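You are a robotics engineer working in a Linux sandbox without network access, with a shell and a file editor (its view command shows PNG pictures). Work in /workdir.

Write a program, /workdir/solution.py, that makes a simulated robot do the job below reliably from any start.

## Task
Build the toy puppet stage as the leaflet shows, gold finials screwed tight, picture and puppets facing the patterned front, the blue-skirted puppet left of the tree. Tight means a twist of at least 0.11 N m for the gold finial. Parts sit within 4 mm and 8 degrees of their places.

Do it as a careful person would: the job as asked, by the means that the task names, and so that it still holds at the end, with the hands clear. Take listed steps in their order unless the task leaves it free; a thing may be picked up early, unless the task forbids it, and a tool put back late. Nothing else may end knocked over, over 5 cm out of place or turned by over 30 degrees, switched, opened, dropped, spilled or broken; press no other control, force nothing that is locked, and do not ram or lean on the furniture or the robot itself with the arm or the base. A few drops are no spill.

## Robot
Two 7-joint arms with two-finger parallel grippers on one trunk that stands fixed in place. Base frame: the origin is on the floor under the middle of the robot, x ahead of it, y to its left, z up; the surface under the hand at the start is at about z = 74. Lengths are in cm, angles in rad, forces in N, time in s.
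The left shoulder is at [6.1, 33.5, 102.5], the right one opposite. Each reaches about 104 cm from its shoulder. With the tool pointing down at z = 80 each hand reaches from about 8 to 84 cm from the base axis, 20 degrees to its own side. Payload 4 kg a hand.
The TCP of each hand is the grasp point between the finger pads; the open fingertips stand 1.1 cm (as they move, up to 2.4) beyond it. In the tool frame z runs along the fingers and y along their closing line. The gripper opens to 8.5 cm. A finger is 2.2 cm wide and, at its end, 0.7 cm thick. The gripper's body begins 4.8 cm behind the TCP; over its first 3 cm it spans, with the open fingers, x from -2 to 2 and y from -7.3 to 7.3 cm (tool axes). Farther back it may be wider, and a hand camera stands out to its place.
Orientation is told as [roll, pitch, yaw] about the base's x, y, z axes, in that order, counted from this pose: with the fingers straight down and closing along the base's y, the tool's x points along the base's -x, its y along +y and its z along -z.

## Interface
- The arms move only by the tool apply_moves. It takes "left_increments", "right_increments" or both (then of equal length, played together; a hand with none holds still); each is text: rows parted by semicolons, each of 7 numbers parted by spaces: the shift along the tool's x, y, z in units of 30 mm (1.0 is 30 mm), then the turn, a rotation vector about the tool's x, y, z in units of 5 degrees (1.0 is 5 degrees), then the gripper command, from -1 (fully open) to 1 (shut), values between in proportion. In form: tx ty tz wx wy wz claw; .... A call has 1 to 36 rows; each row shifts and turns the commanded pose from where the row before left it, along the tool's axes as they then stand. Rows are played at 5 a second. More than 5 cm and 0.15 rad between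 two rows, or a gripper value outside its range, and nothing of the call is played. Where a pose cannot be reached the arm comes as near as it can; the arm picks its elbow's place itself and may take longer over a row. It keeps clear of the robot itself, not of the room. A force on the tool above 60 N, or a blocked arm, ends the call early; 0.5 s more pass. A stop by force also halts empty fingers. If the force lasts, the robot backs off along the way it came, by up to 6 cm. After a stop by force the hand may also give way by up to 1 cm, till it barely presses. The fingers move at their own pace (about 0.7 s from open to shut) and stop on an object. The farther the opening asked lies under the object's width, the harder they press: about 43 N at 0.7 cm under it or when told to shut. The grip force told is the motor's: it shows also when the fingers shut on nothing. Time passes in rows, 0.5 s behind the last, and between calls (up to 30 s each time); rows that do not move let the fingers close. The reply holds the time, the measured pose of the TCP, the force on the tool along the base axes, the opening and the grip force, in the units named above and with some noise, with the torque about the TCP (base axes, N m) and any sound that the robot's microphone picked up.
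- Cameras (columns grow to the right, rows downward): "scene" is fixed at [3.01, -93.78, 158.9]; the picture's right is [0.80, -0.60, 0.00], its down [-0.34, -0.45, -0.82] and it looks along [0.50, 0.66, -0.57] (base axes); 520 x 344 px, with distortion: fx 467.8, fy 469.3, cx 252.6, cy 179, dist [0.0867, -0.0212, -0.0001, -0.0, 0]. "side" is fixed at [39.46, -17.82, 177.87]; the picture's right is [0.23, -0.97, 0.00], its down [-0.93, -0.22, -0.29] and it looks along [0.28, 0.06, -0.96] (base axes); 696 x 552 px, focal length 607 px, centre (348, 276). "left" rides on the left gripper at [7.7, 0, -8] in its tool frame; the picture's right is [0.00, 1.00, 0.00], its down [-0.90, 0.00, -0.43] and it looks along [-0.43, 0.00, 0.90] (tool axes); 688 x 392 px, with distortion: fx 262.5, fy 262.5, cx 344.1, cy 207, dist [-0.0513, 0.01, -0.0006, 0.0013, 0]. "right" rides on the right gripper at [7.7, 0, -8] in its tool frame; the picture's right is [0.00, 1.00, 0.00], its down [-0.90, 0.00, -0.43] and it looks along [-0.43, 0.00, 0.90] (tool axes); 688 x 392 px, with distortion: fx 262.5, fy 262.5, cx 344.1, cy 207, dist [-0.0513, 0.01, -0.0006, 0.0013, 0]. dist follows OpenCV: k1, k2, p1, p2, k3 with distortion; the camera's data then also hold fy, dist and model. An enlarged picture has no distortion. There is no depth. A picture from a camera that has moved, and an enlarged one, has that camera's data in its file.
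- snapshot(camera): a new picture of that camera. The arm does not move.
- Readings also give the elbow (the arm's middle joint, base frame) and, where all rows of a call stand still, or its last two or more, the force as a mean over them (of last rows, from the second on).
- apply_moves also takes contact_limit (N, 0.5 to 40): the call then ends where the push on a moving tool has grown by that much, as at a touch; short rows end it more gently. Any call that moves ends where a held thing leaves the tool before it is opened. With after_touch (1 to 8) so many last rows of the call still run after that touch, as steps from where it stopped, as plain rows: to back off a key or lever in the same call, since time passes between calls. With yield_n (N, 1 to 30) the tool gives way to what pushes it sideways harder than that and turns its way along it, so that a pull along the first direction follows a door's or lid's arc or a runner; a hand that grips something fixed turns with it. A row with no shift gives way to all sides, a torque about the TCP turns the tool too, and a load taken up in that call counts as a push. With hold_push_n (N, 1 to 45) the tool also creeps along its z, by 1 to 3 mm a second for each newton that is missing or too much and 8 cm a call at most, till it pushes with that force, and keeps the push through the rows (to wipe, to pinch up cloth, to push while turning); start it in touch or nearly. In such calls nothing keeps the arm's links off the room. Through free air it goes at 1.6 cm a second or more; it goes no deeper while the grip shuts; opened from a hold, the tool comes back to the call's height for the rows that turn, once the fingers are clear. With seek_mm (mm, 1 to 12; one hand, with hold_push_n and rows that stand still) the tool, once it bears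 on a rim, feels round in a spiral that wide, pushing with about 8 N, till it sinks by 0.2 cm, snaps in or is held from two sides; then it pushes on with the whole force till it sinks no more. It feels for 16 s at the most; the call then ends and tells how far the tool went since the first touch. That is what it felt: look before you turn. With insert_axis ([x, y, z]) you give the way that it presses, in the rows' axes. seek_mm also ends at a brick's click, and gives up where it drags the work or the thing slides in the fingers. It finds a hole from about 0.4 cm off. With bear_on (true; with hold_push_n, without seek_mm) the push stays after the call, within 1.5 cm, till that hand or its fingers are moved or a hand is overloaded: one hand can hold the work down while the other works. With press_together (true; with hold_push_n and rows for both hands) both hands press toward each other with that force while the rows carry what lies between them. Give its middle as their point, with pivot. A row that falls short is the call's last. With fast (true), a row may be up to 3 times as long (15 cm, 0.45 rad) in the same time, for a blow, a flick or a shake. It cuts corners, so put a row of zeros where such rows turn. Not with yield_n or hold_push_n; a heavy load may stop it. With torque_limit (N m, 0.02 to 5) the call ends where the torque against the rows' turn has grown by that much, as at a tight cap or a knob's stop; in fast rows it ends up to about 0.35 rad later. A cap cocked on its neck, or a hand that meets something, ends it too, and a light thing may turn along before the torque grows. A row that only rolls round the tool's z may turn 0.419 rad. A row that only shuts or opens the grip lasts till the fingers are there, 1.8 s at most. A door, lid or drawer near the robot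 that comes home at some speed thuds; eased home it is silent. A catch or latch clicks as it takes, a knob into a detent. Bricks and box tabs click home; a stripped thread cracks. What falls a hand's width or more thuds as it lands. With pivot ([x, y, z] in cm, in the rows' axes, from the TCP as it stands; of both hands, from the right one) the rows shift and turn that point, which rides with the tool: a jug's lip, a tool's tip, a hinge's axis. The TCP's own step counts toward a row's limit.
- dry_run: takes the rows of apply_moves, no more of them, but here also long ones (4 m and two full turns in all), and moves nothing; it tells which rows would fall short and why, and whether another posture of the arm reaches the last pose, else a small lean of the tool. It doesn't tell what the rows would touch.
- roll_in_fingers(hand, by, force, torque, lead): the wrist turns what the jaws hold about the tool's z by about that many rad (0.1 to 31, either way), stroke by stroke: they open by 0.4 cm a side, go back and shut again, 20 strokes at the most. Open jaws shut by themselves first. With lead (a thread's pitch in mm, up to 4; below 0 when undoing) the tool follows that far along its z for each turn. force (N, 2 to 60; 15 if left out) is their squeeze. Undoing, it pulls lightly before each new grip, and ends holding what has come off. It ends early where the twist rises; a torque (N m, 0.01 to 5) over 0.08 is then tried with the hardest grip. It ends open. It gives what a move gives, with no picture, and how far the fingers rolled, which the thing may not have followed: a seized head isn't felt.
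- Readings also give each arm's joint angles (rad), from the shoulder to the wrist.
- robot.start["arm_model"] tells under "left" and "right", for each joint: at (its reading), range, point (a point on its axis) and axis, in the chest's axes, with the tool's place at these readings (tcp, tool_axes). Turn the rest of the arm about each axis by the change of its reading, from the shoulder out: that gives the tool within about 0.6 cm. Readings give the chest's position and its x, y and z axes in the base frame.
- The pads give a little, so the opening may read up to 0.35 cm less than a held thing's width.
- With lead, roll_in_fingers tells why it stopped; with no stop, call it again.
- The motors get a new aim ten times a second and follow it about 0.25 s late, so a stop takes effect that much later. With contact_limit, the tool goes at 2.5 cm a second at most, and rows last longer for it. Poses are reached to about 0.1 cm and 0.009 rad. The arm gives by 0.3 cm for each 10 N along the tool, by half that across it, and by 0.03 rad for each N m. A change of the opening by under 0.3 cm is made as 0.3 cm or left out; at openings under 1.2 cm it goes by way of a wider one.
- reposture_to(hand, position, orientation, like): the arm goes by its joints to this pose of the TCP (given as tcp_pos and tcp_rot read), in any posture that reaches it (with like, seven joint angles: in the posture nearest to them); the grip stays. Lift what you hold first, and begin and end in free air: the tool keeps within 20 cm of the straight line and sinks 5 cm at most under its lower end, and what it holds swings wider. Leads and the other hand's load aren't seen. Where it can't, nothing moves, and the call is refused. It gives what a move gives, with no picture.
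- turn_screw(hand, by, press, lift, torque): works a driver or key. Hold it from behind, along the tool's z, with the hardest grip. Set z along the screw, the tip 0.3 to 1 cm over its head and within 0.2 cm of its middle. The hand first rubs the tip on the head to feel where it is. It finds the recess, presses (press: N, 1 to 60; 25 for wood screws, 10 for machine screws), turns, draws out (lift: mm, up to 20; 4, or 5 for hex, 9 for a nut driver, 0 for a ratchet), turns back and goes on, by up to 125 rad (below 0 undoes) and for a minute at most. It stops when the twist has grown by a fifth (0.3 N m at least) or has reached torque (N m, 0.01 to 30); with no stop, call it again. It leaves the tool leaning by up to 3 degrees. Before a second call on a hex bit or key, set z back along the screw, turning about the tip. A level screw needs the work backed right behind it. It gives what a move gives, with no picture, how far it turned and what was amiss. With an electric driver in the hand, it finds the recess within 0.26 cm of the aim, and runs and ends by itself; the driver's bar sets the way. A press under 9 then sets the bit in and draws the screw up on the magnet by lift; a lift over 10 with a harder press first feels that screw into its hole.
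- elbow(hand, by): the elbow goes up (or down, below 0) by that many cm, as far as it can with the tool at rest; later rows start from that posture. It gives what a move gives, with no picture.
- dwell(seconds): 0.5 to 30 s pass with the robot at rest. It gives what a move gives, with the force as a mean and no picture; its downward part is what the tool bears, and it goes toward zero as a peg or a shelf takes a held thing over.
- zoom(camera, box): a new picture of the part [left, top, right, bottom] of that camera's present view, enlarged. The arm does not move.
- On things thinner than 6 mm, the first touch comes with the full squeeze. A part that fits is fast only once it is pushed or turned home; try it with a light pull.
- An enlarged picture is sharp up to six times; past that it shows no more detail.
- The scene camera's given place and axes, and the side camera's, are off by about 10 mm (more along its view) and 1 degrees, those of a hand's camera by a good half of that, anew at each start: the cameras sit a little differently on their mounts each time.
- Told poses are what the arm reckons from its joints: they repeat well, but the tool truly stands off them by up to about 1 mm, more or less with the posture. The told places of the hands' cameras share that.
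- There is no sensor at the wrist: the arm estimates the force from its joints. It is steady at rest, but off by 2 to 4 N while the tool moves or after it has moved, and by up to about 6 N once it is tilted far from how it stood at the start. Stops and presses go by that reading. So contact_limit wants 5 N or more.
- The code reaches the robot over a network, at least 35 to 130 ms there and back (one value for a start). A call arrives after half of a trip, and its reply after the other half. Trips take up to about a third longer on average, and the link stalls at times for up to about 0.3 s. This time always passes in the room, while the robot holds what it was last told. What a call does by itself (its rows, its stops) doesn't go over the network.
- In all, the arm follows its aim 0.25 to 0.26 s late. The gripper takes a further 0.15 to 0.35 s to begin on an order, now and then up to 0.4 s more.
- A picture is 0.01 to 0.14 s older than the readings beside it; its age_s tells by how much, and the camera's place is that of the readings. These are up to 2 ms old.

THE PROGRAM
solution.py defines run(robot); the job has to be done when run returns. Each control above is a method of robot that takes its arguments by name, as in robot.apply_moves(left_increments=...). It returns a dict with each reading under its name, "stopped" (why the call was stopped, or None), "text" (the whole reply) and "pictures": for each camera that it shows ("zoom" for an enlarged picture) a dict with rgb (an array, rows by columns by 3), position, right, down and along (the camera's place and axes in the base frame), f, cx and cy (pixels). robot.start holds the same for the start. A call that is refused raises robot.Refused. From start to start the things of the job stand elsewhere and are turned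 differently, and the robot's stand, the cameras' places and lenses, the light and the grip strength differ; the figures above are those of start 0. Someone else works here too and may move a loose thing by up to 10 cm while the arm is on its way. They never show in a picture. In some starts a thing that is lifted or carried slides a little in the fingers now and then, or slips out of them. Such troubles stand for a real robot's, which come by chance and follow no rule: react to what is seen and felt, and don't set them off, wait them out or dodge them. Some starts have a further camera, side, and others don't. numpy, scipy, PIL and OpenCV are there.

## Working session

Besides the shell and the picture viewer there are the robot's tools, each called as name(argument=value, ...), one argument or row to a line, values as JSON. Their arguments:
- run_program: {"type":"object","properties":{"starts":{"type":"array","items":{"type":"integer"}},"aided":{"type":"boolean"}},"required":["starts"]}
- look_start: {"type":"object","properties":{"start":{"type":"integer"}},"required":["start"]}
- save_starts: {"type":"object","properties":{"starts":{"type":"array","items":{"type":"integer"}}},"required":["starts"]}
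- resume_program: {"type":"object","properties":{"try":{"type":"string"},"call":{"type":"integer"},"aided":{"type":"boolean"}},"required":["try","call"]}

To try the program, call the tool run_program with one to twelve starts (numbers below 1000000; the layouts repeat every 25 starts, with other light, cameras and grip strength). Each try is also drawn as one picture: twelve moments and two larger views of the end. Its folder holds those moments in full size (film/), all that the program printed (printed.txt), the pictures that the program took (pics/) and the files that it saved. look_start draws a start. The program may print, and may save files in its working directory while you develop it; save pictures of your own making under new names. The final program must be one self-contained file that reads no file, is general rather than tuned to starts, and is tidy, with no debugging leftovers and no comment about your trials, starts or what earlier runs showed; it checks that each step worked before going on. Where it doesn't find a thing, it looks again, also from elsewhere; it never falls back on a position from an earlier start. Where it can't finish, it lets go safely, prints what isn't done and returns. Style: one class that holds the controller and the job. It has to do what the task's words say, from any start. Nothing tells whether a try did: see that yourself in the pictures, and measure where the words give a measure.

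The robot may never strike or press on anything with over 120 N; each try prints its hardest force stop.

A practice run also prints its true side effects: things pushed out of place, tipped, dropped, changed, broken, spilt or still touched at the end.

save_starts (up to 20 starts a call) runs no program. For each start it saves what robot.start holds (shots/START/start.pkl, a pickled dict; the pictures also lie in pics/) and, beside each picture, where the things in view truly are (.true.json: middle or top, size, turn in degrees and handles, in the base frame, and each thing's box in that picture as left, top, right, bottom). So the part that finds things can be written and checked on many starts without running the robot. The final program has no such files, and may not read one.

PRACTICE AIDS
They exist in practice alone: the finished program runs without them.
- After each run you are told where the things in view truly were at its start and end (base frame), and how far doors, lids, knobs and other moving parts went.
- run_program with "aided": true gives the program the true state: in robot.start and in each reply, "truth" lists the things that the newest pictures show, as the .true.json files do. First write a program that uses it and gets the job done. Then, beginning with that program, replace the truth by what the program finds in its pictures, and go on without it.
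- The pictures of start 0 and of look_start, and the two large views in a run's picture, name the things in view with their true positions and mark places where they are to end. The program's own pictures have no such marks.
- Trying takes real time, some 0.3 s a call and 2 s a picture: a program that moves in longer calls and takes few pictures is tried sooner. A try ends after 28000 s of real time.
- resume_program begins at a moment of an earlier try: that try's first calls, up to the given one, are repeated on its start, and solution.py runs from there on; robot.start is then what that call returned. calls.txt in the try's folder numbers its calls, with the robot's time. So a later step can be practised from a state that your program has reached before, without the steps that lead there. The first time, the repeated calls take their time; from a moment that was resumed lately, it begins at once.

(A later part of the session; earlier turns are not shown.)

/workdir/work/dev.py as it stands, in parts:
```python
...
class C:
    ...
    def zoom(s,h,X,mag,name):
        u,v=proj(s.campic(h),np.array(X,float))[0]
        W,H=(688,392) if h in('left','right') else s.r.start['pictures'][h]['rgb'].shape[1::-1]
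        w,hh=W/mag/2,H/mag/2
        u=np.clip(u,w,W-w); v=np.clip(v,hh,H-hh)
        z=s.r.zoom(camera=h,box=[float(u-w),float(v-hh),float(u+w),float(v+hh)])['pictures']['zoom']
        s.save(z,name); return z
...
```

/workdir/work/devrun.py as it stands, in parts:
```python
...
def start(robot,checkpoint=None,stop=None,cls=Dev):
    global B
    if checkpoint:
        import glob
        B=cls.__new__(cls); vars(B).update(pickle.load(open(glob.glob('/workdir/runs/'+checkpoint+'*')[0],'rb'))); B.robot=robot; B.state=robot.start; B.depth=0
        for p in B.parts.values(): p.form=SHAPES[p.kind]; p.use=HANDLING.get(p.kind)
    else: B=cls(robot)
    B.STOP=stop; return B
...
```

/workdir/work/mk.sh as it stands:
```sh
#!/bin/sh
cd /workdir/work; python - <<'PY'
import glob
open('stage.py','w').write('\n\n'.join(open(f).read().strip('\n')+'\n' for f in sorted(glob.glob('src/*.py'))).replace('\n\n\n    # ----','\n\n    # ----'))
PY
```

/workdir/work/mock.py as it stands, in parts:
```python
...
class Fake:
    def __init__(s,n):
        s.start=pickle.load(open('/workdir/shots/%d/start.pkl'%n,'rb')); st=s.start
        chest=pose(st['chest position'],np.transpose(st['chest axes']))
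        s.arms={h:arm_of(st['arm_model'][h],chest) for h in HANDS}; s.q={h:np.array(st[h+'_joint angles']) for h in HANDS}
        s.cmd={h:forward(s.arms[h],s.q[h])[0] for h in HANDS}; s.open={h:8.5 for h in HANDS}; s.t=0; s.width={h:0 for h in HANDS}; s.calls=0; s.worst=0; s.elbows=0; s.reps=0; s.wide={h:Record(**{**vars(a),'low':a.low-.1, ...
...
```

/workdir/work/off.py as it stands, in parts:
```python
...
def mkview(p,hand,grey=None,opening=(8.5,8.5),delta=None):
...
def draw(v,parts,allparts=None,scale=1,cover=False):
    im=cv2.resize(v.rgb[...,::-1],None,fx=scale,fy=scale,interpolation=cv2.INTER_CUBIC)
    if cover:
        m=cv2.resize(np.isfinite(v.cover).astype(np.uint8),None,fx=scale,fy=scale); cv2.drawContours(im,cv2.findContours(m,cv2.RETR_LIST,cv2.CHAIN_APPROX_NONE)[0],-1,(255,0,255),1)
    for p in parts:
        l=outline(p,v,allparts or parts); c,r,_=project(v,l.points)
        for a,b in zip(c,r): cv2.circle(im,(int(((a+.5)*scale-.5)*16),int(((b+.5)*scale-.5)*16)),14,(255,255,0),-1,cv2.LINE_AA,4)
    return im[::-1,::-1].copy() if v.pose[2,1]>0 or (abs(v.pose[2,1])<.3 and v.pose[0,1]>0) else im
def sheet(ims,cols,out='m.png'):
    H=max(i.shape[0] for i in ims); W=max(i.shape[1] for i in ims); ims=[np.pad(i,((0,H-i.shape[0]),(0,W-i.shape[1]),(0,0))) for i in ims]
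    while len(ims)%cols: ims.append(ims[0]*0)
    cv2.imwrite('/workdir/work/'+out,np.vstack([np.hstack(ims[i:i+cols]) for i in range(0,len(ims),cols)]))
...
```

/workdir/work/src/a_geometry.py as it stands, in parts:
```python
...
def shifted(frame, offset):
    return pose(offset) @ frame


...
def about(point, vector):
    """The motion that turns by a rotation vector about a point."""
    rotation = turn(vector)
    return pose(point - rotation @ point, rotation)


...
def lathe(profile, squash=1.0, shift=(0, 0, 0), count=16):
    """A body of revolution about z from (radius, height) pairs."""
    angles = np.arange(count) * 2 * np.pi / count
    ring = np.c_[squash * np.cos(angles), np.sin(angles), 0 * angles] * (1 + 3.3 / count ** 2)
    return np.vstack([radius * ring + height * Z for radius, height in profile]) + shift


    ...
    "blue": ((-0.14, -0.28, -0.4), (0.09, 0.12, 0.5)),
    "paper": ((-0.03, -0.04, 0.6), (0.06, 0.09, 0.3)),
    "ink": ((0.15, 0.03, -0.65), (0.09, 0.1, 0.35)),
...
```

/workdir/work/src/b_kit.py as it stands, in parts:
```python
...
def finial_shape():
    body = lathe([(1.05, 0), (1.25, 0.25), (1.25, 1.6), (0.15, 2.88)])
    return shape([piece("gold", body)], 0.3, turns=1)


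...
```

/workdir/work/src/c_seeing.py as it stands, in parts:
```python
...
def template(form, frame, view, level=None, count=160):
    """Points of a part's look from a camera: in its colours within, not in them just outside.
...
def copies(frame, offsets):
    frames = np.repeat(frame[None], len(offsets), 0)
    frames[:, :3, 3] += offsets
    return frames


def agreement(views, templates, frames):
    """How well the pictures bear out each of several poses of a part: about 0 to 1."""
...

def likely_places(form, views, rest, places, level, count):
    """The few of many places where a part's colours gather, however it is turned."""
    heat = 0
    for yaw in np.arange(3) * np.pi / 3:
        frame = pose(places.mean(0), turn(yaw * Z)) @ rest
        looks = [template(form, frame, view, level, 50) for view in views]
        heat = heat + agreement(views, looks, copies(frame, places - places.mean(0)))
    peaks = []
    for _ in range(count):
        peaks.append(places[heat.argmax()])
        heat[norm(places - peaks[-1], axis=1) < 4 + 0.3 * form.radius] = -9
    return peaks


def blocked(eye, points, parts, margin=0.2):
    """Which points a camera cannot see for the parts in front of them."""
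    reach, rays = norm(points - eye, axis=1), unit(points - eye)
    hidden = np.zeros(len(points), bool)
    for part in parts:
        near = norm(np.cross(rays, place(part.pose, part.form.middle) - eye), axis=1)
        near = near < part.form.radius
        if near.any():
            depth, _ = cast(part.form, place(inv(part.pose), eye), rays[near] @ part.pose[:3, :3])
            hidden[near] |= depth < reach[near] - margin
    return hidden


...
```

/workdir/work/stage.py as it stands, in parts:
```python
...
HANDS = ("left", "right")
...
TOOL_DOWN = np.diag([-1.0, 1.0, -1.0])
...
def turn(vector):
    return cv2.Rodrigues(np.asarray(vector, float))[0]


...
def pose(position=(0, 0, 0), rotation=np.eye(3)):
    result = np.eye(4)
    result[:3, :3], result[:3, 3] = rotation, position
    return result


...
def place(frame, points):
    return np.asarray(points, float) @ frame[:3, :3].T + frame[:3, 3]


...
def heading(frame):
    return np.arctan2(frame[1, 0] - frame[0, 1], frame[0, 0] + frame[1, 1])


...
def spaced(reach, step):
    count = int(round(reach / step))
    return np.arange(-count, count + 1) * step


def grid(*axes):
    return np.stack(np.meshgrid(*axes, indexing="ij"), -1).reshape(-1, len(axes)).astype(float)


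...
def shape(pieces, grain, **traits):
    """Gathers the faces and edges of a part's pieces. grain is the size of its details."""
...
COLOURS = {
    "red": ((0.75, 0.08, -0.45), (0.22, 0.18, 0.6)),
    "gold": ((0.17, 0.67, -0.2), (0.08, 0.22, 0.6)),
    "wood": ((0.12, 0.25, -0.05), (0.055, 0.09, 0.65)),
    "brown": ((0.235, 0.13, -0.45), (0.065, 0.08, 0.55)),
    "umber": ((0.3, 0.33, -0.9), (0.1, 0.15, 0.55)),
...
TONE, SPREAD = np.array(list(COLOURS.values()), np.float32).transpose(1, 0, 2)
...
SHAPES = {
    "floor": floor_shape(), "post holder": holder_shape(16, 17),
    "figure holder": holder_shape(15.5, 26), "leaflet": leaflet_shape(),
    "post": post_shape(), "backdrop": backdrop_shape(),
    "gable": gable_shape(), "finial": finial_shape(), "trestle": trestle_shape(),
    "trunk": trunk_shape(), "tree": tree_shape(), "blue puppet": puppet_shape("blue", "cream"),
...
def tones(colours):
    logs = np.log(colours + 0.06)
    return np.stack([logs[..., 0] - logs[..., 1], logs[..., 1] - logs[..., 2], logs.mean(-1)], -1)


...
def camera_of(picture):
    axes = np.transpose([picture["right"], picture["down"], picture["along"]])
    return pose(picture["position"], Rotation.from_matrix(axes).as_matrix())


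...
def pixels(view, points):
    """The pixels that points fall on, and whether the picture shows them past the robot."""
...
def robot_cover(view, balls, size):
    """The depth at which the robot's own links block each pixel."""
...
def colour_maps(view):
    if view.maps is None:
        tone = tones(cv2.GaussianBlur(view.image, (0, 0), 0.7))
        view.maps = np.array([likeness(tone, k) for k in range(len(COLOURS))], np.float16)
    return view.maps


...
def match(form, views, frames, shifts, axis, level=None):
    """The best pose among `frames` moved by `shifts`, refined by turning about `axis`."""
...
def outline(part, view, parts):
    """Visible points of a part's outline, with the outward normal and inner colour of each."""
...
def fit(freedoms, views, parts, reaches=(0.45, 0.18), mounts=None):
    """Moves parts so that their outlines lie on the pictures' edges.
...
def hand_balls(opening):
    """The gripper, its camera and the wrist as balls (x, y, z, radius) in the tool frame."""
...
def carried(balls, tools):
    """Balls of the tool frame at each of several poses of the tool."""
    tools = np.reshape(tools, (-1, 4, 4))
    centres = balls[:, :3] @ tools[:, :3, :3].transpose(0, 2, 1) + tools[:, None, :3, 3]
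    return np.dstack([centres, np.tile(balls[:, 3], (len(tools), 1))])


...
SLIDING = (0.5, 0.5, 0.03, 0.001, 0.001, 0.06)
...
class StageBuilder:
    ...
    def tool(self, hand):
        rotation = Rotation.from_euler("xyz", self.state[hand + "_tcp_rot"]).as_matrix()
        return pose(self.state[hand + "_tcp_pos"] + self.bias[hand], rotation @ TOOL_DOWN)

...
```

```bash
cd /workdir/work && export OMP_NUM_THREADS=1 OPENBLAS_NUM_THREADS=1 && cat >> off.py <<'E'
import glob
def ckpt(name):
    return Record(**pickle.load(open(sorted(glob.glob('/workdir/runs/'+name+'*'))[0],'rb')))
def loadview(run,n,hand=None,c=None,opening=8.5):
    p=json.load(open('/workdir/runs/%s/pics/%03d_zoom.json'%(run,n))); rgb=cv2.imread('/workdir/runs/%s/pics/%03d_zoom.png'%(run,n))[...,::-1].copy()
    f='/workdir/runs/%s/views/%03d.pkl'%(run,n)
    if os.path.exists(f):
        v=pickle.load(open(f,'rb')); v.cover=cv2.resize(np.float32(v.cover),rgb.shape[1::-1],interpolation=cv2.INTER_NEAREST); v.rgb=rgb; v.image=np.float32(rgb/v.grey); return v
    v=Record(hand=hand,pose=camera_of(p)@c.mounts[hand],f=p['f'],cx=p['cx'],cy=p['cy'],maps=None,rgb=rgb)
    v.cover=robot_cover(v,carried(hand_balls(opening),camera_of(p)@inv(c.lenses[hand].mount))[0],rgb.shape[:2]); v.image=np.float32(rgb/c.grey[hand]); return v
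import os
E
cat > t.py <<'E'
from off import *
c=ckpt('020_start0/c079'); print(sorted(os.listdir('/workdir/runs/020_start0/pics'))[30:60:2])
F=c.parts['floor'].pose
for a,b in((28,29),(54,55),(64,65),(74,75)):
    V=[loadview('020_start0',a,'left',c),loadview('020_start0',b,'right',c)]
    form=SHAPES['leaflet']; t=time.time()
    sc,fr=match(form,V,[pose((75,-11,74),turn(y*Z)) for y in spaced(.7,.17)],grid(np.arange(-15,25,1.5),spaced(30,1.5),[0]),Z)
    p=Record(name='leaflet',form=form,pose=fr); print('%.2f'%sc,fr[:3,3],np.degrees(heading(fr)),'%.1fs'%(time.time()-t),end=' ')
    fit([([p],p.pose,SLIDING)],V,[p],(1.6,1,.45,.2)); print('fit %.2f'%p.fit,p.pose[:3,3],np.degrees(heading(p.pose)),place(p.pose,form.middle))
    if a==28: ims=[draw(v,[p]) for v in V]+[cv2.cvtColor(np.uint8(255*colour_maps(v)[k]),cv2.COLOR_GRAY2BGR)[::-1,::-1] for k in(10,11) for v in V]
sheet(ims,2)
E
python t.py
```

```text
['030_zoom.json', '036_zoom.json', '037_zoom.json', '038_zoom.json', '039_zoom.json', '040_zoom.json', '041_zoom.json', '042_zoom.json', '043_zoom.json', '044_zoom.json', '045_zoom.json', '046_zoom.json', '047_zoom.json', '048_zoom.json', '049_zoom.json']Traceback (most recent call last):
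  File "/workdir/work/t.py", line 5, in <module>
    V=[loadview('020_start0',a,'left',c),loadview('020_start0',b,'right',c)]
       ~~~~~~~~^^^^^^^^^^^^^^^^^^^^^^^^^
  File "/workdir/work/off.py", line 59, in loadview
    p=json.load(open('/workdir/runs/%s/pics/%03d_zoom.json'%(run,n))); rgb=cv2.imread('/workdir/runs/%s/pics/%03d_zoom.png'%(run,n))[...,::-1].copy()
                ~~~~^^^^^^^^^^^^^^^^^^^^^^^^^^^^^^^^^^^^^^^^^^^^^^^^
FileNotFoundError: [Errno 2] No such file or directory: '/workdir/runs/020_start0/pics/028_zoom.json'
```

View /workdir/work/m.png

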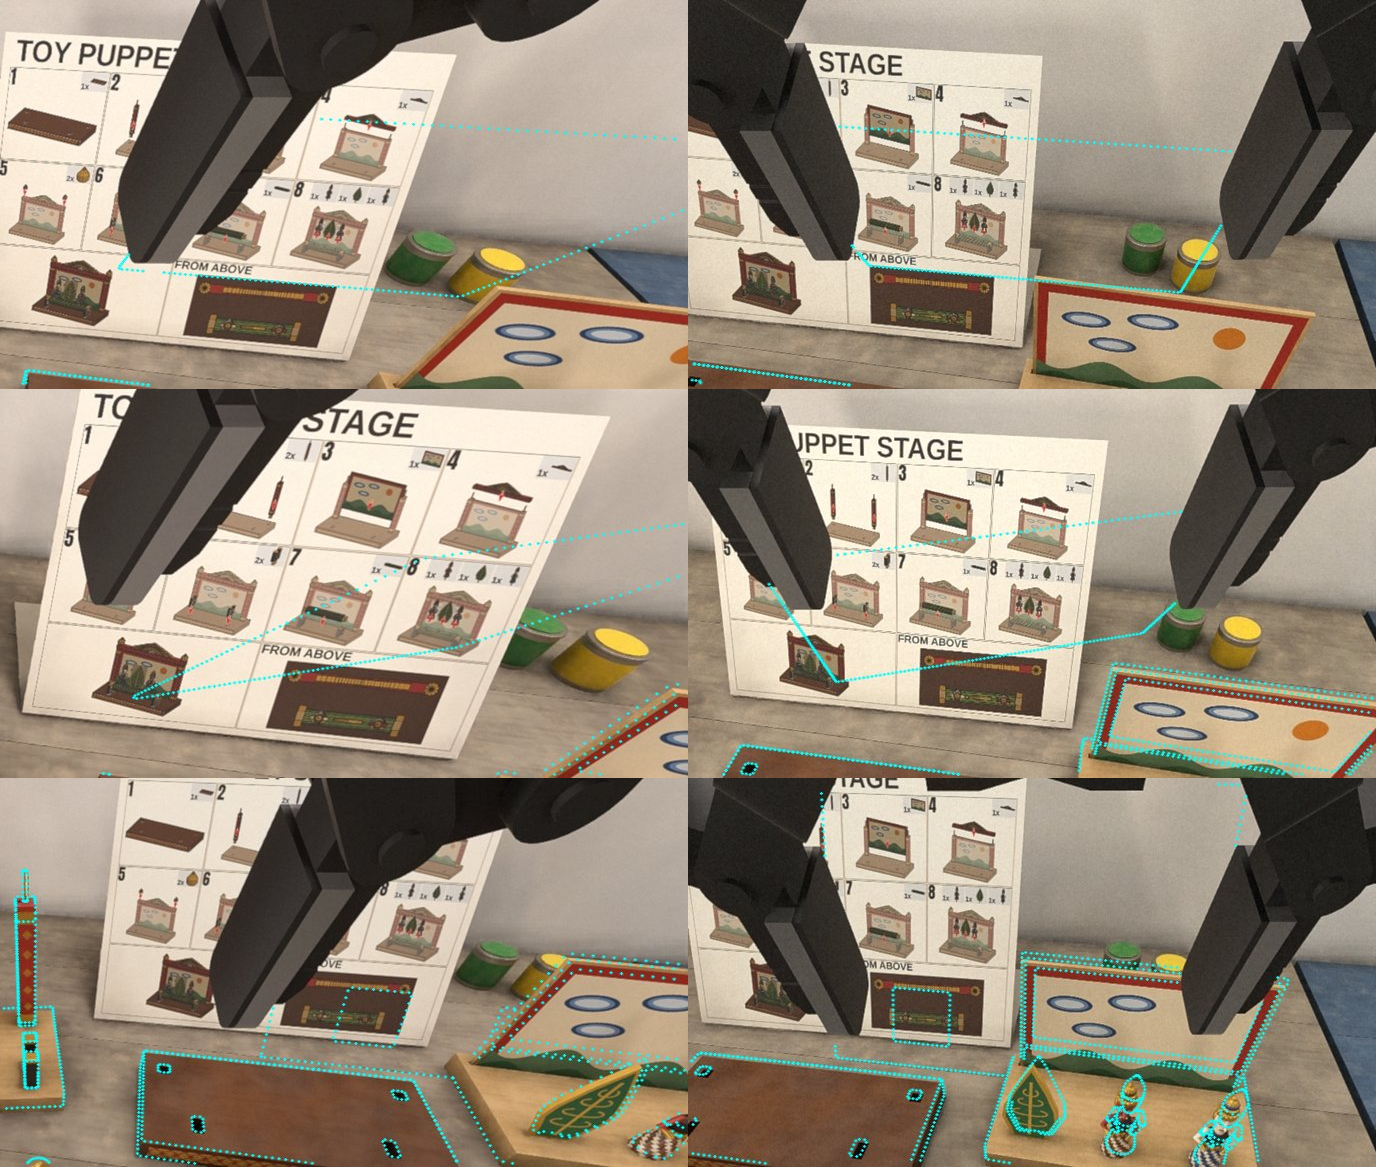

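```bash
cd /workdir/runs/020_start0 && ls pics | grep png | tr '\n' ' ' | sed 's/_zoom.png//g'; sed -n 24,34p calls.txt; python - <<'E'
import json,glob
for f in sorted(glob.glob('pics/*zoom.json'))[:75]:
    p=json.load(open(f))
    if p['f']<300: print(f,p['position'],p['f'])
E
df -h /workdir | tail -1; du -sh /workdir/runs/020_start0
```

```text
000_left.png 000_right.png 000_scene.png 000_side.png 003 004 005 007 008 009 011 014 016 022 025 030 036 037 038 039 040 041 042 043 044 045 046 047 048 049 050 051 052 054 055 056 057 058 059 060 064 065 066 067 068 069 070 071 075 076 077 078 079 080 081 082 086 087 088 089 090 091 093 094 097 115 119 120 124 125 135 136 137 140 141 142 146 147 150 151 153 168 169 172 173 184 185 188 189 192 193 196 197 199 219 221 222 223 226 227 228 235 236 237 238 245 246 247 248 256 257 258 259 262 265 266 267 269 270 271 277 278 279 280 283 284 285 286 294 295 296 297 300 301 304 305 307 322 325 326 327 329 330 331 339 340 341 342 345 346 347 352 353 354 357 358 362 363 365 373 377 378 380 381 387 388 391 392 395 396 24 48.2 s zoom
25 51.4 s apply_moves
26 56.1 s apply_moves
27 63.4 s apply_moves
28 63.5 s zoom
29 63.5 s zoom
30 64.5 s zoom
31 64.6 s zoom
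32 64.8 s zoom
33 64.8 s zoom
34 64.9 s zoom
pics/003_zoom.json [38.01, 15.08, 120.1] 242.4
pics/004_zoom.json [38.02, -35.04, 119.96] 242.4
pics/036_zoom.json [38.03, 15.05, 119.97] 242.4
pics/037_zoom.json [37.97, -34.97, 119.95] 242.4
pics/064_zoom.json [43.92, 25.08, 119.97] 242.4
pics/065_zoom.json [43.97, -24.93, 119.97] 242.4
pics/075_zoom.json [44.02, 2.97, 119.91] 242.4
pics/076_zoom.json [44.01, -47.06, 119.95] 242.4
pics/086_zoom.json [34.02, 15.05, 112.01] 242.4
pics/087_zoom.json [33.97, -34.99, 111.75] 242.4
pics/093_zoom.json [64.77, 15.04, 92.86] 242.4
pics/094_zoom.json [64.77, 15.05, 92.87] 246.9
pics/097_zoom.json [68.32, 15.65, 89.16] 244.5
pics/150_zoom.json [74.93, 25.72, 103.81] 242.4
/dev/vda        252G  2.1G   80G   3% /
80M	/workdir/runs/020_start0
```

```bash
cd /workdir/work && export OMP_NUM_THREADS=1 OPENBLAS_NUM_THREADS=1 && sed -i 's/((28,29),(54,55),(64,65),(74,75))/((36,37),(64,65),(75,76),(86,87))/; s/a==28/a==36/; s/; print(sorted(os.listdir.*$//' t.py && python t.py
```

```text
0.37 [71.771 -6.191 74.   ] -32.47115351642478 0.5s fit 0.19 [71.871 -6.676 74.009] -33.49496909104601 [ 78.002 -10.743  87.567]
0.36 [73.907 -2.999 74.   ] -29.720076517246692 0.5s fit 0.18 [74.861 -2.844 74.024] -35.903614424759766 [80.811 -7.169 87.583]
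0.35 [73.636 -5.199 74.   ] -34.967298344298314 0.5s fit 0.18 [74.968 -5.138 74.037] -40.299925474955224 [80.575 -9.877 87.603]
0.45 [ 72.262 -29.685  74.   ] -15.985962275425035 0.5s fit 0.26 [ 72.67  -30.251  74.055] -18.699405317630145 [ 79.638 -32.608  87.613]
```

View /workdir/work/m.png

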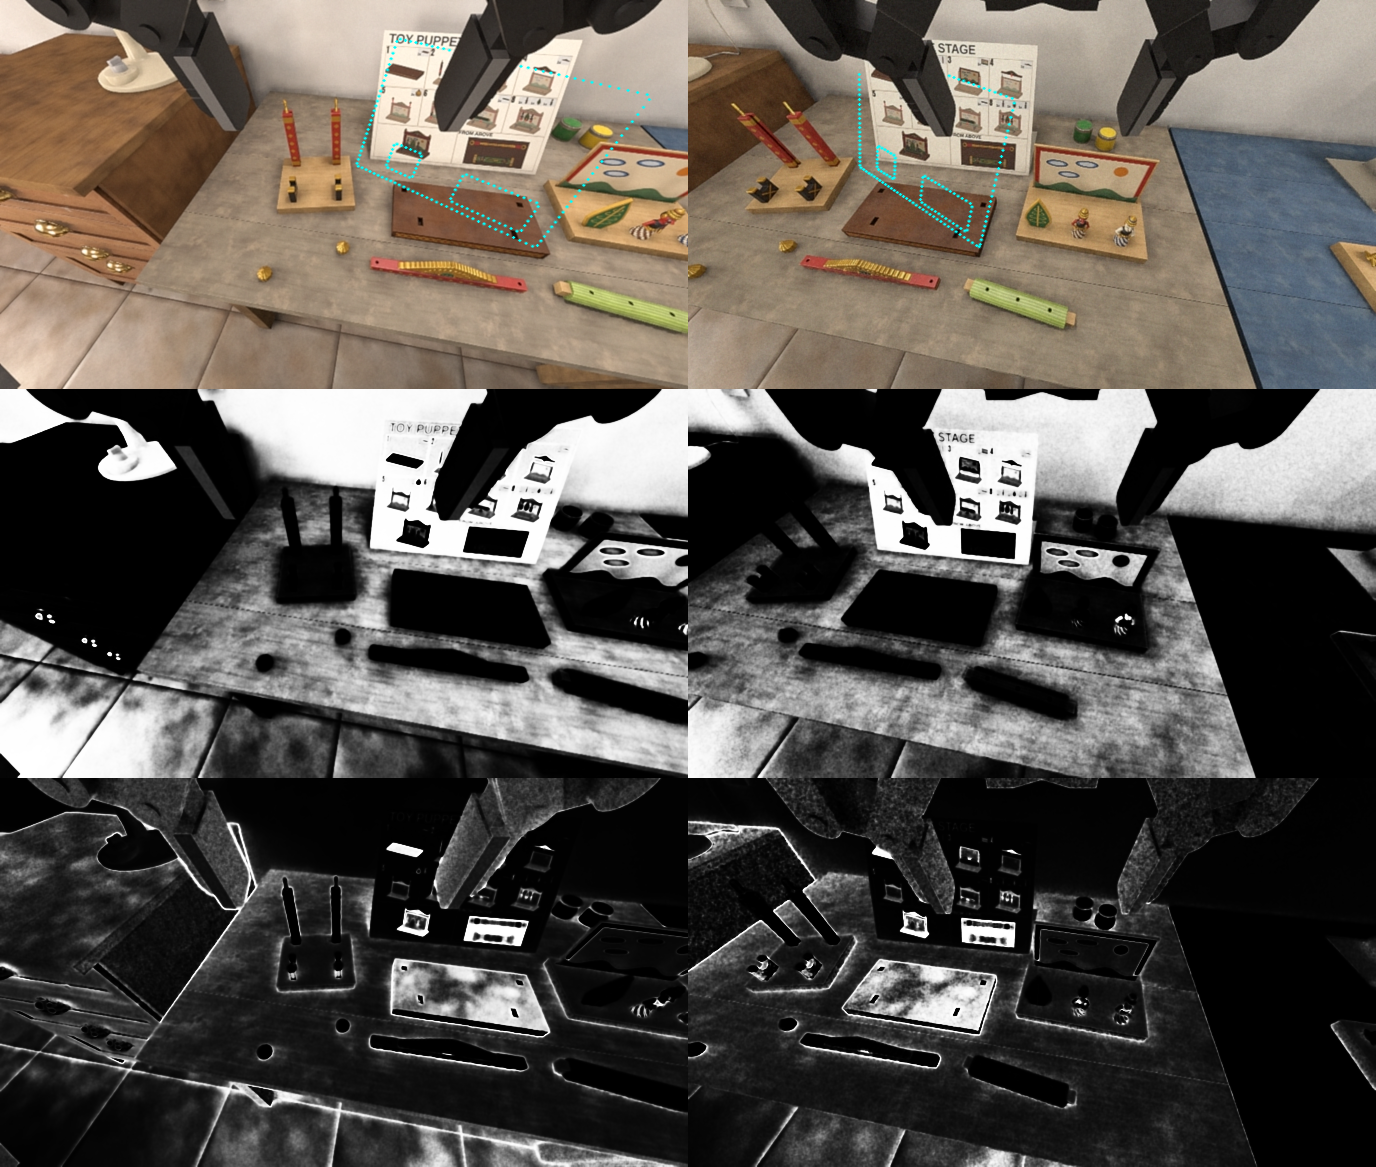

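```bash
cd /workdir/work && export OMP_NUM_THREADS=1 OPENBLAS_NUM_THREADS=1 && cat > t.py <<'E'
from off import *
import stage
form=SHAPES['leaflet']
k=list(COLOURS).index('paper')
for mean,sp in((.6,.3),(.72,.2),(.75,.16)):
  stage.TONE[k,2]=mean; stage.SPREAD[k,2]=sp; ok=0; out=[]
  for n in range(25):
    st=pickle.load(open('/workdir/shots/%d/start.pkl'%n,'rb')); V=[]
    tcp={h:(np.array(st[h+'_tcp_pos']),Rotation.from_euler('xyz',st[h+'_tcp_rot']).as_matrix()@TOOL_DOWN) for h in HANDS}
    for h in HANDS: V.append(mkview({**st['pictures'][h],'tcp':tcp},h))
    sc,fr=match(form,V,[pose((85,-13,74),turn(y*Z)) for y in spaced(.6,.15)],grid(np.arange(-25,12,1.5),spaced(30,1.5),[0]),Z)
    p=Record(name='leaflet',form=form,pose=fr); fit([([p],p.pose,SLIDING)],V,[p],(1.6,1,.45))
    e=outline(p,V[1],[p]); pts=place(p.pose@pose(0.6*Z,turn(np.radians(29)*Y)),grid([0],np.arange(-19,19,1),np.arange(1,25,1)))
    tt=[]
    for v in V:
        r,c,s=pixels(v,pts); t=tones(v.image[r[s],c[s]]); tt.append(np.median(t[t[:,2]>np.median(t[:,2])],0) if s.sum()>20 else 0)
    out.append('%2d %.2f fit %.2f %s %.0f %s'%(n,sc,p.fit,p.pose[:2,3].round(1),np.degrees(heading(p.pose)),np.round(tt[0],2).tolist()+np.round(tt[1],2).tolist() if np.ndim(tt[0]) and np.ndim(tt[1]) else '')); ok+=p.fit>.5
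  print(mean,sp,ok)
  if mean==.72: print('\n'.join(out))
E
python t.py
```

```text
0.6 0.3 12
0.72 0.2 25
 0 0.53 fit 0.67 [ 83.6 -13.7] -9 [-0.07000000029802322, -0.07000000029802322, 0.5, -0.09000000357627869, -0.07000000029802322, 0.5400000214576721]
 1 0.64 fit 0.65 [ 82.  -14.9] -6 [-0.05999999865889549, -0.05999999865889549, 0.4699999988079071, -0.05999999865889549, -0.05999999865889549, 0.6000000238418579]
 2 0.53 fit 0.71 [ 84.8 -14.8] -3 [-0.03999999910593033, -0.07000000029802322, 0.44999998807907104, -0.05999999865889549, -0.10999999940395355, 0.4099999964237213]
 3 0.52 fit 0.83 [ 83.3 -10.2] -7 [-0.03999999910593033, -0.029999999329447746, -0.07999999821186066, -0.05000000074505806, -0.05000000074505806, 0.6000000238418579]
 4 0.48 fit 0.68 [ 84.1 -13.4] -12 [-0.07000000029802322, -0.07999999821186066, 0.5, -0.11999999731779099, -0.10999999940395355, 0.44999998807907104]
 5 0.69 fit 0.74 [84.5 -8. ] -15 [-0.05999999865889549, -0.05999999865889549, 0.5600000023841858, -0.07000000029802322, -0.05999999865889549, 0.5699999928474426]
 6 0.60 fit 0.71 [ 80.3 -16.5] -8 [-0.03999999910593033, -0.07000000029802322, 0.5199999809265137, -0.05000000074505806, -0.07000000029802322, 0.5400000214576721]
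 7 0.59 fit 0.75 [ 80.5 -12.7] -20 [-0.05000000074505806, -0.07999999821186066, 0.5099999904632568, -0.05999999865889549, -0.07999999821186066, 0.6100000143051147]
 8 0.61 fit 0.69 [ 83.5 -12.6] -9 [-0.07000000029802322, -0.09000000357627869, 0.5600000023841858, -0.07000000029802322, -0.09000000357627869, 0.6200000047683716]
 9 0.56 fit 0.74 [ 82.3 -14.8] -15 [-0.05000000074505806, -0.05000000074505806, 0.5400000214576721, -0.05000000074505806, -0.05000000074505806, 0.5600000023841858]
10 0.66 fit 0.71 [82.6 -7.8] -25 [-0.07000000029802322, -0.10999999940395355, 0.6600000262260437, -0.07000000029802322, -0.10999999940395355, 0.7200000286102295]
11 0.60 fit 0.66 [ 84.2 -12.7] -8 [-0.05000000074505806, -0.05999999865889549, 0.41999998688697815, -0.03999999910593033, -0.05999999865889549, 0.44999998807907104]
12 0.51 fit 0.67 [ 84.9 -14.1] -11 [-0.05999999865889549, -0.10000000149011612, 0.4399999976158142, -0.07999999821186066, -0.10999999940395355, 0.44999998807907104]
13 0.58 fit 0.71 [ 80.9 -10.1] -19 [-0.07000000029802322, -0.07999999821186066, 0.5299999713897705, -0.10000000149011612, -0.11999999731779099, 0.6299999952316284]
14 0.64 fit 0.69 [ 83.9 -11.2] -16 [-0.07000000029802322, -0.07999999821186066, 0.5199999809265137, -0.07000000029802322, -0.07999999821186066, 0.5199999809265137]
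15 0.61 fit 0.71 [ 82.7 -13.3] -11 [-0.03999999910593033, -0.07000000029802322, 0.4699999988079071, -0.05999999865889549, -0.07000000029802322, 0.5]
16 0.60 fit 0.67 [ 78.4 -12.4] -16 [-0.05999999865889549, -0.10000000149011612, 0.46000000834465027, -0.07999999821186066, -0.12999999523162842, 0.6200000047683716]
17 0.67 fit 0.71 [ 83.1 -15.3] -4 [-0.05000000074505806, -0.07000000029802322, 0.5099999904632568, -0.05000000074505806, -0.07000000029802322, 0.5299999713897705]
18 0.65 fit 0.68 [ 84.2 -14.1] -10 [-0.05999999865889549, -0.07999999821186066, 0.5600000023841858, -0.05000000074505806, -0.07999999821186066, 0.5899999737739563]
19 0.62 fit 0.69 [ 83.9 -12.1] -5 [-0.05999999865889549, -0.05999999865889549, 0.5099999904632568, -0.05999999865889549, -0.05000000074505806, 0.5299999713897705]
20 0.72 fit 0.80 [ 84.3 -12.6] -10 [-0.05000000074505806, -0.07999999821186066, 0.49000000953674316, -0.05000000074505806, -0.09000000357627869, 0.5199999809265137]
21 0.61 fit 0.71 [85.7 -9.1] -6 [-0.05999999865889549, -0.09000000357627869, 0.5099999904632568, -0.05999999865889549, -0.07999999821186066, 0.5199999809265137]
22 0.54 fit 0.75 [ 85.  -12.2] -4 [-0.05000000074505806, -0.09000000357627869, 0.5199999809265137, -0.05000000074505806, -0.09000000357627869, 0.550000011920929]
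23 0.54 fit 0.78 [ 84.6 -14.6] -5 [-0.07000000029802322, -0.07000000029802322, 0.5600000023841858, -0.07000000029802322, -0.07999999821186066, 0.6299999952316284]
24 0.61 fit 0.74 [ 79.1 -11.6] -10 [-0.10000000149011612, -0.11999999731779099, 0.5099999904632568, -0.05999999865889549, -0.10000000149011612, 0.5299999713897705]
0.75 0.16 25
```

```bash
cd /workdir/work && export OMP_NUM_THREADS=1 OPENBLAS_NUM_THREADS=1 && python - <<'E'
p='src/a_geometry.py'; s=open(p).read()
s=s.replace('"paper": ((-0.03, -0.04, 0.6), (0.06, 0.09, 0.3))','"paper": ((-0.06, -0.08, 0.65), (0.06, 0.09, 0.19))')
open(p,'w').write(s)
p='src/b_kit.py'; s=open(p).read()
s=s.replace("lathe([(1.05, 0), (1.25, 0.25), (1.25, 1.6), (0.15, 2.88)])","lathe([(1.08, 0), (1.28, 0.22), (1.28, 1.6), (0.17, 2.9)])")
open(p,'w').write(s)
p='src/c_seeing.py'; s=open(p).read()
old=s[s.index('def likely_places('):s.index('def blocked(')]
new='''def likely_places(form, views, rest, places, count):
    """The few of many places, each with a turn, that look most like a part resting there."""
    middle, yaws = places.mean(0), np.linspace(0, 2 * np.pi, form.turns, endpoint=False)
    frames = [pose(middle, turn(yaw * Z)) @ rest for yaw in yaws]
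    heat = np.array([agreement(views, [template(form, frame, view, None, 50) for view in views],
                               copies(frame, places - middle)) for frame in frames])
    peaks = []
    for _ in range(count):
        k, best = np.unravel_index(heat.argmax(), heat.shape)
        peaks.append(shifted(frames[k], places[best] - middle))
        heat[:, norm(places - places[best], axis=1) < 4 + 0.3 * form.radius] = -9
    return peaks


'''
s=s.replace(old,new)
s+='''

def trial(part, frame, spreads, views, parts, reaches):
    """A copy of a part, fitted from a guessed pose and given a score by outline and colours."""
    guess = Record(**{**vars(part), "pose": frame})
    others = [item for item in parts if item is not part]
    fit([([guess], *spreads)], [Record(**vars(view)) for view in views], others + [guess], reaches)
    looks = [template(part.form, guess.pose, view) for view in views]
    guess.score = guess.fit + agreement(views, looks, guess.pose[None])[0]
    return guess
'''
open(p,'w').write(s)
E
sh mk.sh; cat > t.py <<'E'
from off import *
c=ckpt('020_start0/c079')
for a,b in((36,37),(64,65),(75,76),(86,87)):
  V=[loadview('020_start0',a,'left',c),loadview('020_start0',b,'right',c)]
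  for k in('floor','leaflet','post holder','figure holder','gable','trunk','finial'):
    form=SHAPES[k]; t=time.time(); places=grid(np.arange(40,96,1.0),np.arange(-66,44,1.0),[74]); part=Record(name=k,form=form); out=[]
    rest=pose(-form.low[:,2].min()*Z)
    for fr in likely_places(form,V,rest,places,3):
        frames=[about(fr[:3,3],y*Z)@fr for y in (spaced(2*np.pi/form.turns,np.pi/form.turns) if form.turns>1 else [0])]
        sc,fr=match(form,V,frames,grid(*[spaced(1.5+.12*form.radius,form.grain)]*2,[0]),Z)
        g=trial(part,fr,(fr,SLIDING),V,[],(1.2,.6)); out.append('%.2f %.2f (%.0f %.0f %.0f)'%(g.score,g.fit,*g.pose[:2,3],np.degrees(heading(g.pose))))
    print('%-13s'%k,' | '.join(out),'%.1fs'%(time.time()-t))
  print()
E
python t.py
```

```text
floor         1.70 0.79 (68 -11 170) | 1.35 0.58 (68 -8 170) | 1.30 0.58 (67 -14 170) 1.6s
leaflet       1.28 0.78 (83 -14 -8) | 0.49 0.21 (86 8 -74) | 0.47 0.19 (74 -5 -35) 2.2s
post holder   1.21 0.54 (78 21 93) | 0.95 0.42 (64 -50 78) | 1.06 0.49 (68 -42 168) 1.4s
figure holder 1.36 0.63 (67 -46 168) | 0.88 0.39 (82 20 93) | 0.63 0.19 (77 24 132) 1.5s
gable         1.50 0.79 (55 -4 171) | 0.86 0.48 (54 -8 171) | 0.72 0.40 (56 3 171) 2.5s
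trunk         1.68 0.81 (50 -33 163) | 1.11 0.52 (49 -36 163) | 1.09 0.53 (50 -30 163) 2.0s
finial        1.49 0.79 (55 29 22) | 1.36 0.72 (60 15 23) | 0.92 0.48 (56 -1 1) 0.1s

floor         1.71 0.78 (68 -11 170) | 1.81 0.87 (68 -11 -10) | 1.29 0.54 (67 -15 -10) 1.7s
leaflet       0.59 0.24 (90 -29 38) | 1.27 0.76 (83 -14 -8) | 0.27 0.13 (95 -71 -78) 2.2s
post holder   1.08 0.49 (69 -41 78) | 1.49 0.70 (77 21 3) | 0.71 0.27 (65 -52 95) 1.3s
figure holder 1.34 0.64 (67 -46 168) | 0.83 0.29 (76 23 -177) | 0.78 0.26 (66 -43 157) 1.3s
gable         1.37 0.75 (55 -4 171) | 0.26 0.15 (44 -24 135) | 0.91 0.50 (54 -8 171) 2.8s
trunk         1.66 0.81 (50 -33 163) | 0.95 0.45 (48 -38 163) | 0.34 0.14 (48 -24 54) 1.6s
finial        1.29 0.67 (67 -49 -18) | 1.35 0.73 (60 15 22) | 1.47 0.77 (55 29 19) 0.1s

floor         1.82 0.87 (68 -11 -9) | 1.29 0.53 (68 -8 -10) | 1.26 0.55 (67 -14 171) 1.3s
leaflet       1.18 0.75 (84 -14 -8) | 0.45 0.23 (94 2 -62) | 0.60 0.26 (101 -6 -118) 1.7s
post holder   1.52 0.71 (77 21 4) | 1.01 0.47 (66 -51 -12) | 1.06 0.50 (68 -42 168) 1.1s
figure holder 1.31 0.63 (67 -46 168) | 1.17 0.51 (76 25 3) | 0.81 0.36 (66 -48 174) 1.1s
gable         1.37 0.74 (55 -4 171) | 0.32 0.16 (43 -8 50) | 0.26 0.16 (46 -24 145) 2.1s
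trunk         1.66 0.82 (50 -33 163) | 0.97 0.48 (48 -38 163) | 0.70 0.33 (47 -31 140) 1.7s
finial        1.39 0.68 (55 29 15) | 1.49 0.77 (60 15 21) | 0.75 0.44 (56 3 15) 0.1s

floor         1.78 0.88 (68 -11 -10) | 1.78 0.88 (68 -11 -10) | 1.32 0.59 (68 -8 170) 1.6s
leaflet       1.32 0.80 (83 -14 -8) | 0.71 0.36 (86 2 -8) | 0.82 0.23 (100 -3 135) 2.1s
post holder   1.50 0.74 (77 21 3) | 0.67 0.25 (63 -53 53) | 1.08 0.53 (68 -42 -12) 1.3s
figure holder 1.33 0.63 (67 -46 168) | 0.92 0.37 (77 19 4) | 1.07 0.51 (76 25 3) 1.2s
gable         1.59 0.79 (55 -4 171) | 0.50 0.27 (96 44 141) | 0.73 0.41 (54 -10 171) 2.2s
trunk         1.68 0.82 (50 -33 163) | 1.08 0.52 (49 -35 163) | 1.07 0.50 (50 -30 163) 1.7s
finial        0.97 0.49 (57 -2 1) | 0.92 0.55 (69 -58 19) | 1.34 0.70 (55 29 22) 0.1s
```

```bash
cd /workdir/runs/020_start0 && python - <<'E'
import cv2,glob,numpy as np
def m(fs,out,w=1376):
    ims=[cv2.imread(glob.glob(f+'*')[0]) for f in fs]; ims=[cv2.resize(i,(w,int(i.shape[0]*w/i.shape[1]))) if i.shape[1]>w else np.pad(i,((0,0),(0,w-i.shape[1]),(0,0))) for i in ims]
    cv2.imwrite(out,np.vstack(ims))
m(['o039','o043','o082'],'/workdir/work/m.png'); m(['o209','o307'],'/workdir/work/m2.png')
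E
cat > /workdir/work/ov.py <<'E'
import cv2,glob,numpy as np,sys
run=sys.argv[1]; w=1376; ims=[cv2.imread(f) for k in sys.argv[2:] for f in sorted(glob.glob('/workdir/runs/%s/o%s*'%(run,k)))[-1:]]
ims=[cv2.resize(i,(w,int(i.shape[0]*w/i.shape[1])),interpolation=cv2.INTER_AREA) if i.shape[1]>w else i for i in ims]
rows=[]
for i in ims:
    if rows and rows[-1].shape[1]+i.shape[1]<=w and rows[-1].shape[0]==i.shape[0]: rows[-1]=np.hstack([rows[-1],i])
    else: rows.append(i)
cv2.imwrite('/workdir/work/m.png',np.vstack([np.pad(i,((0,0),(0,w-i.shape[1]),(0,0))) for i in rows]))
E
```

```text
(no output)
```

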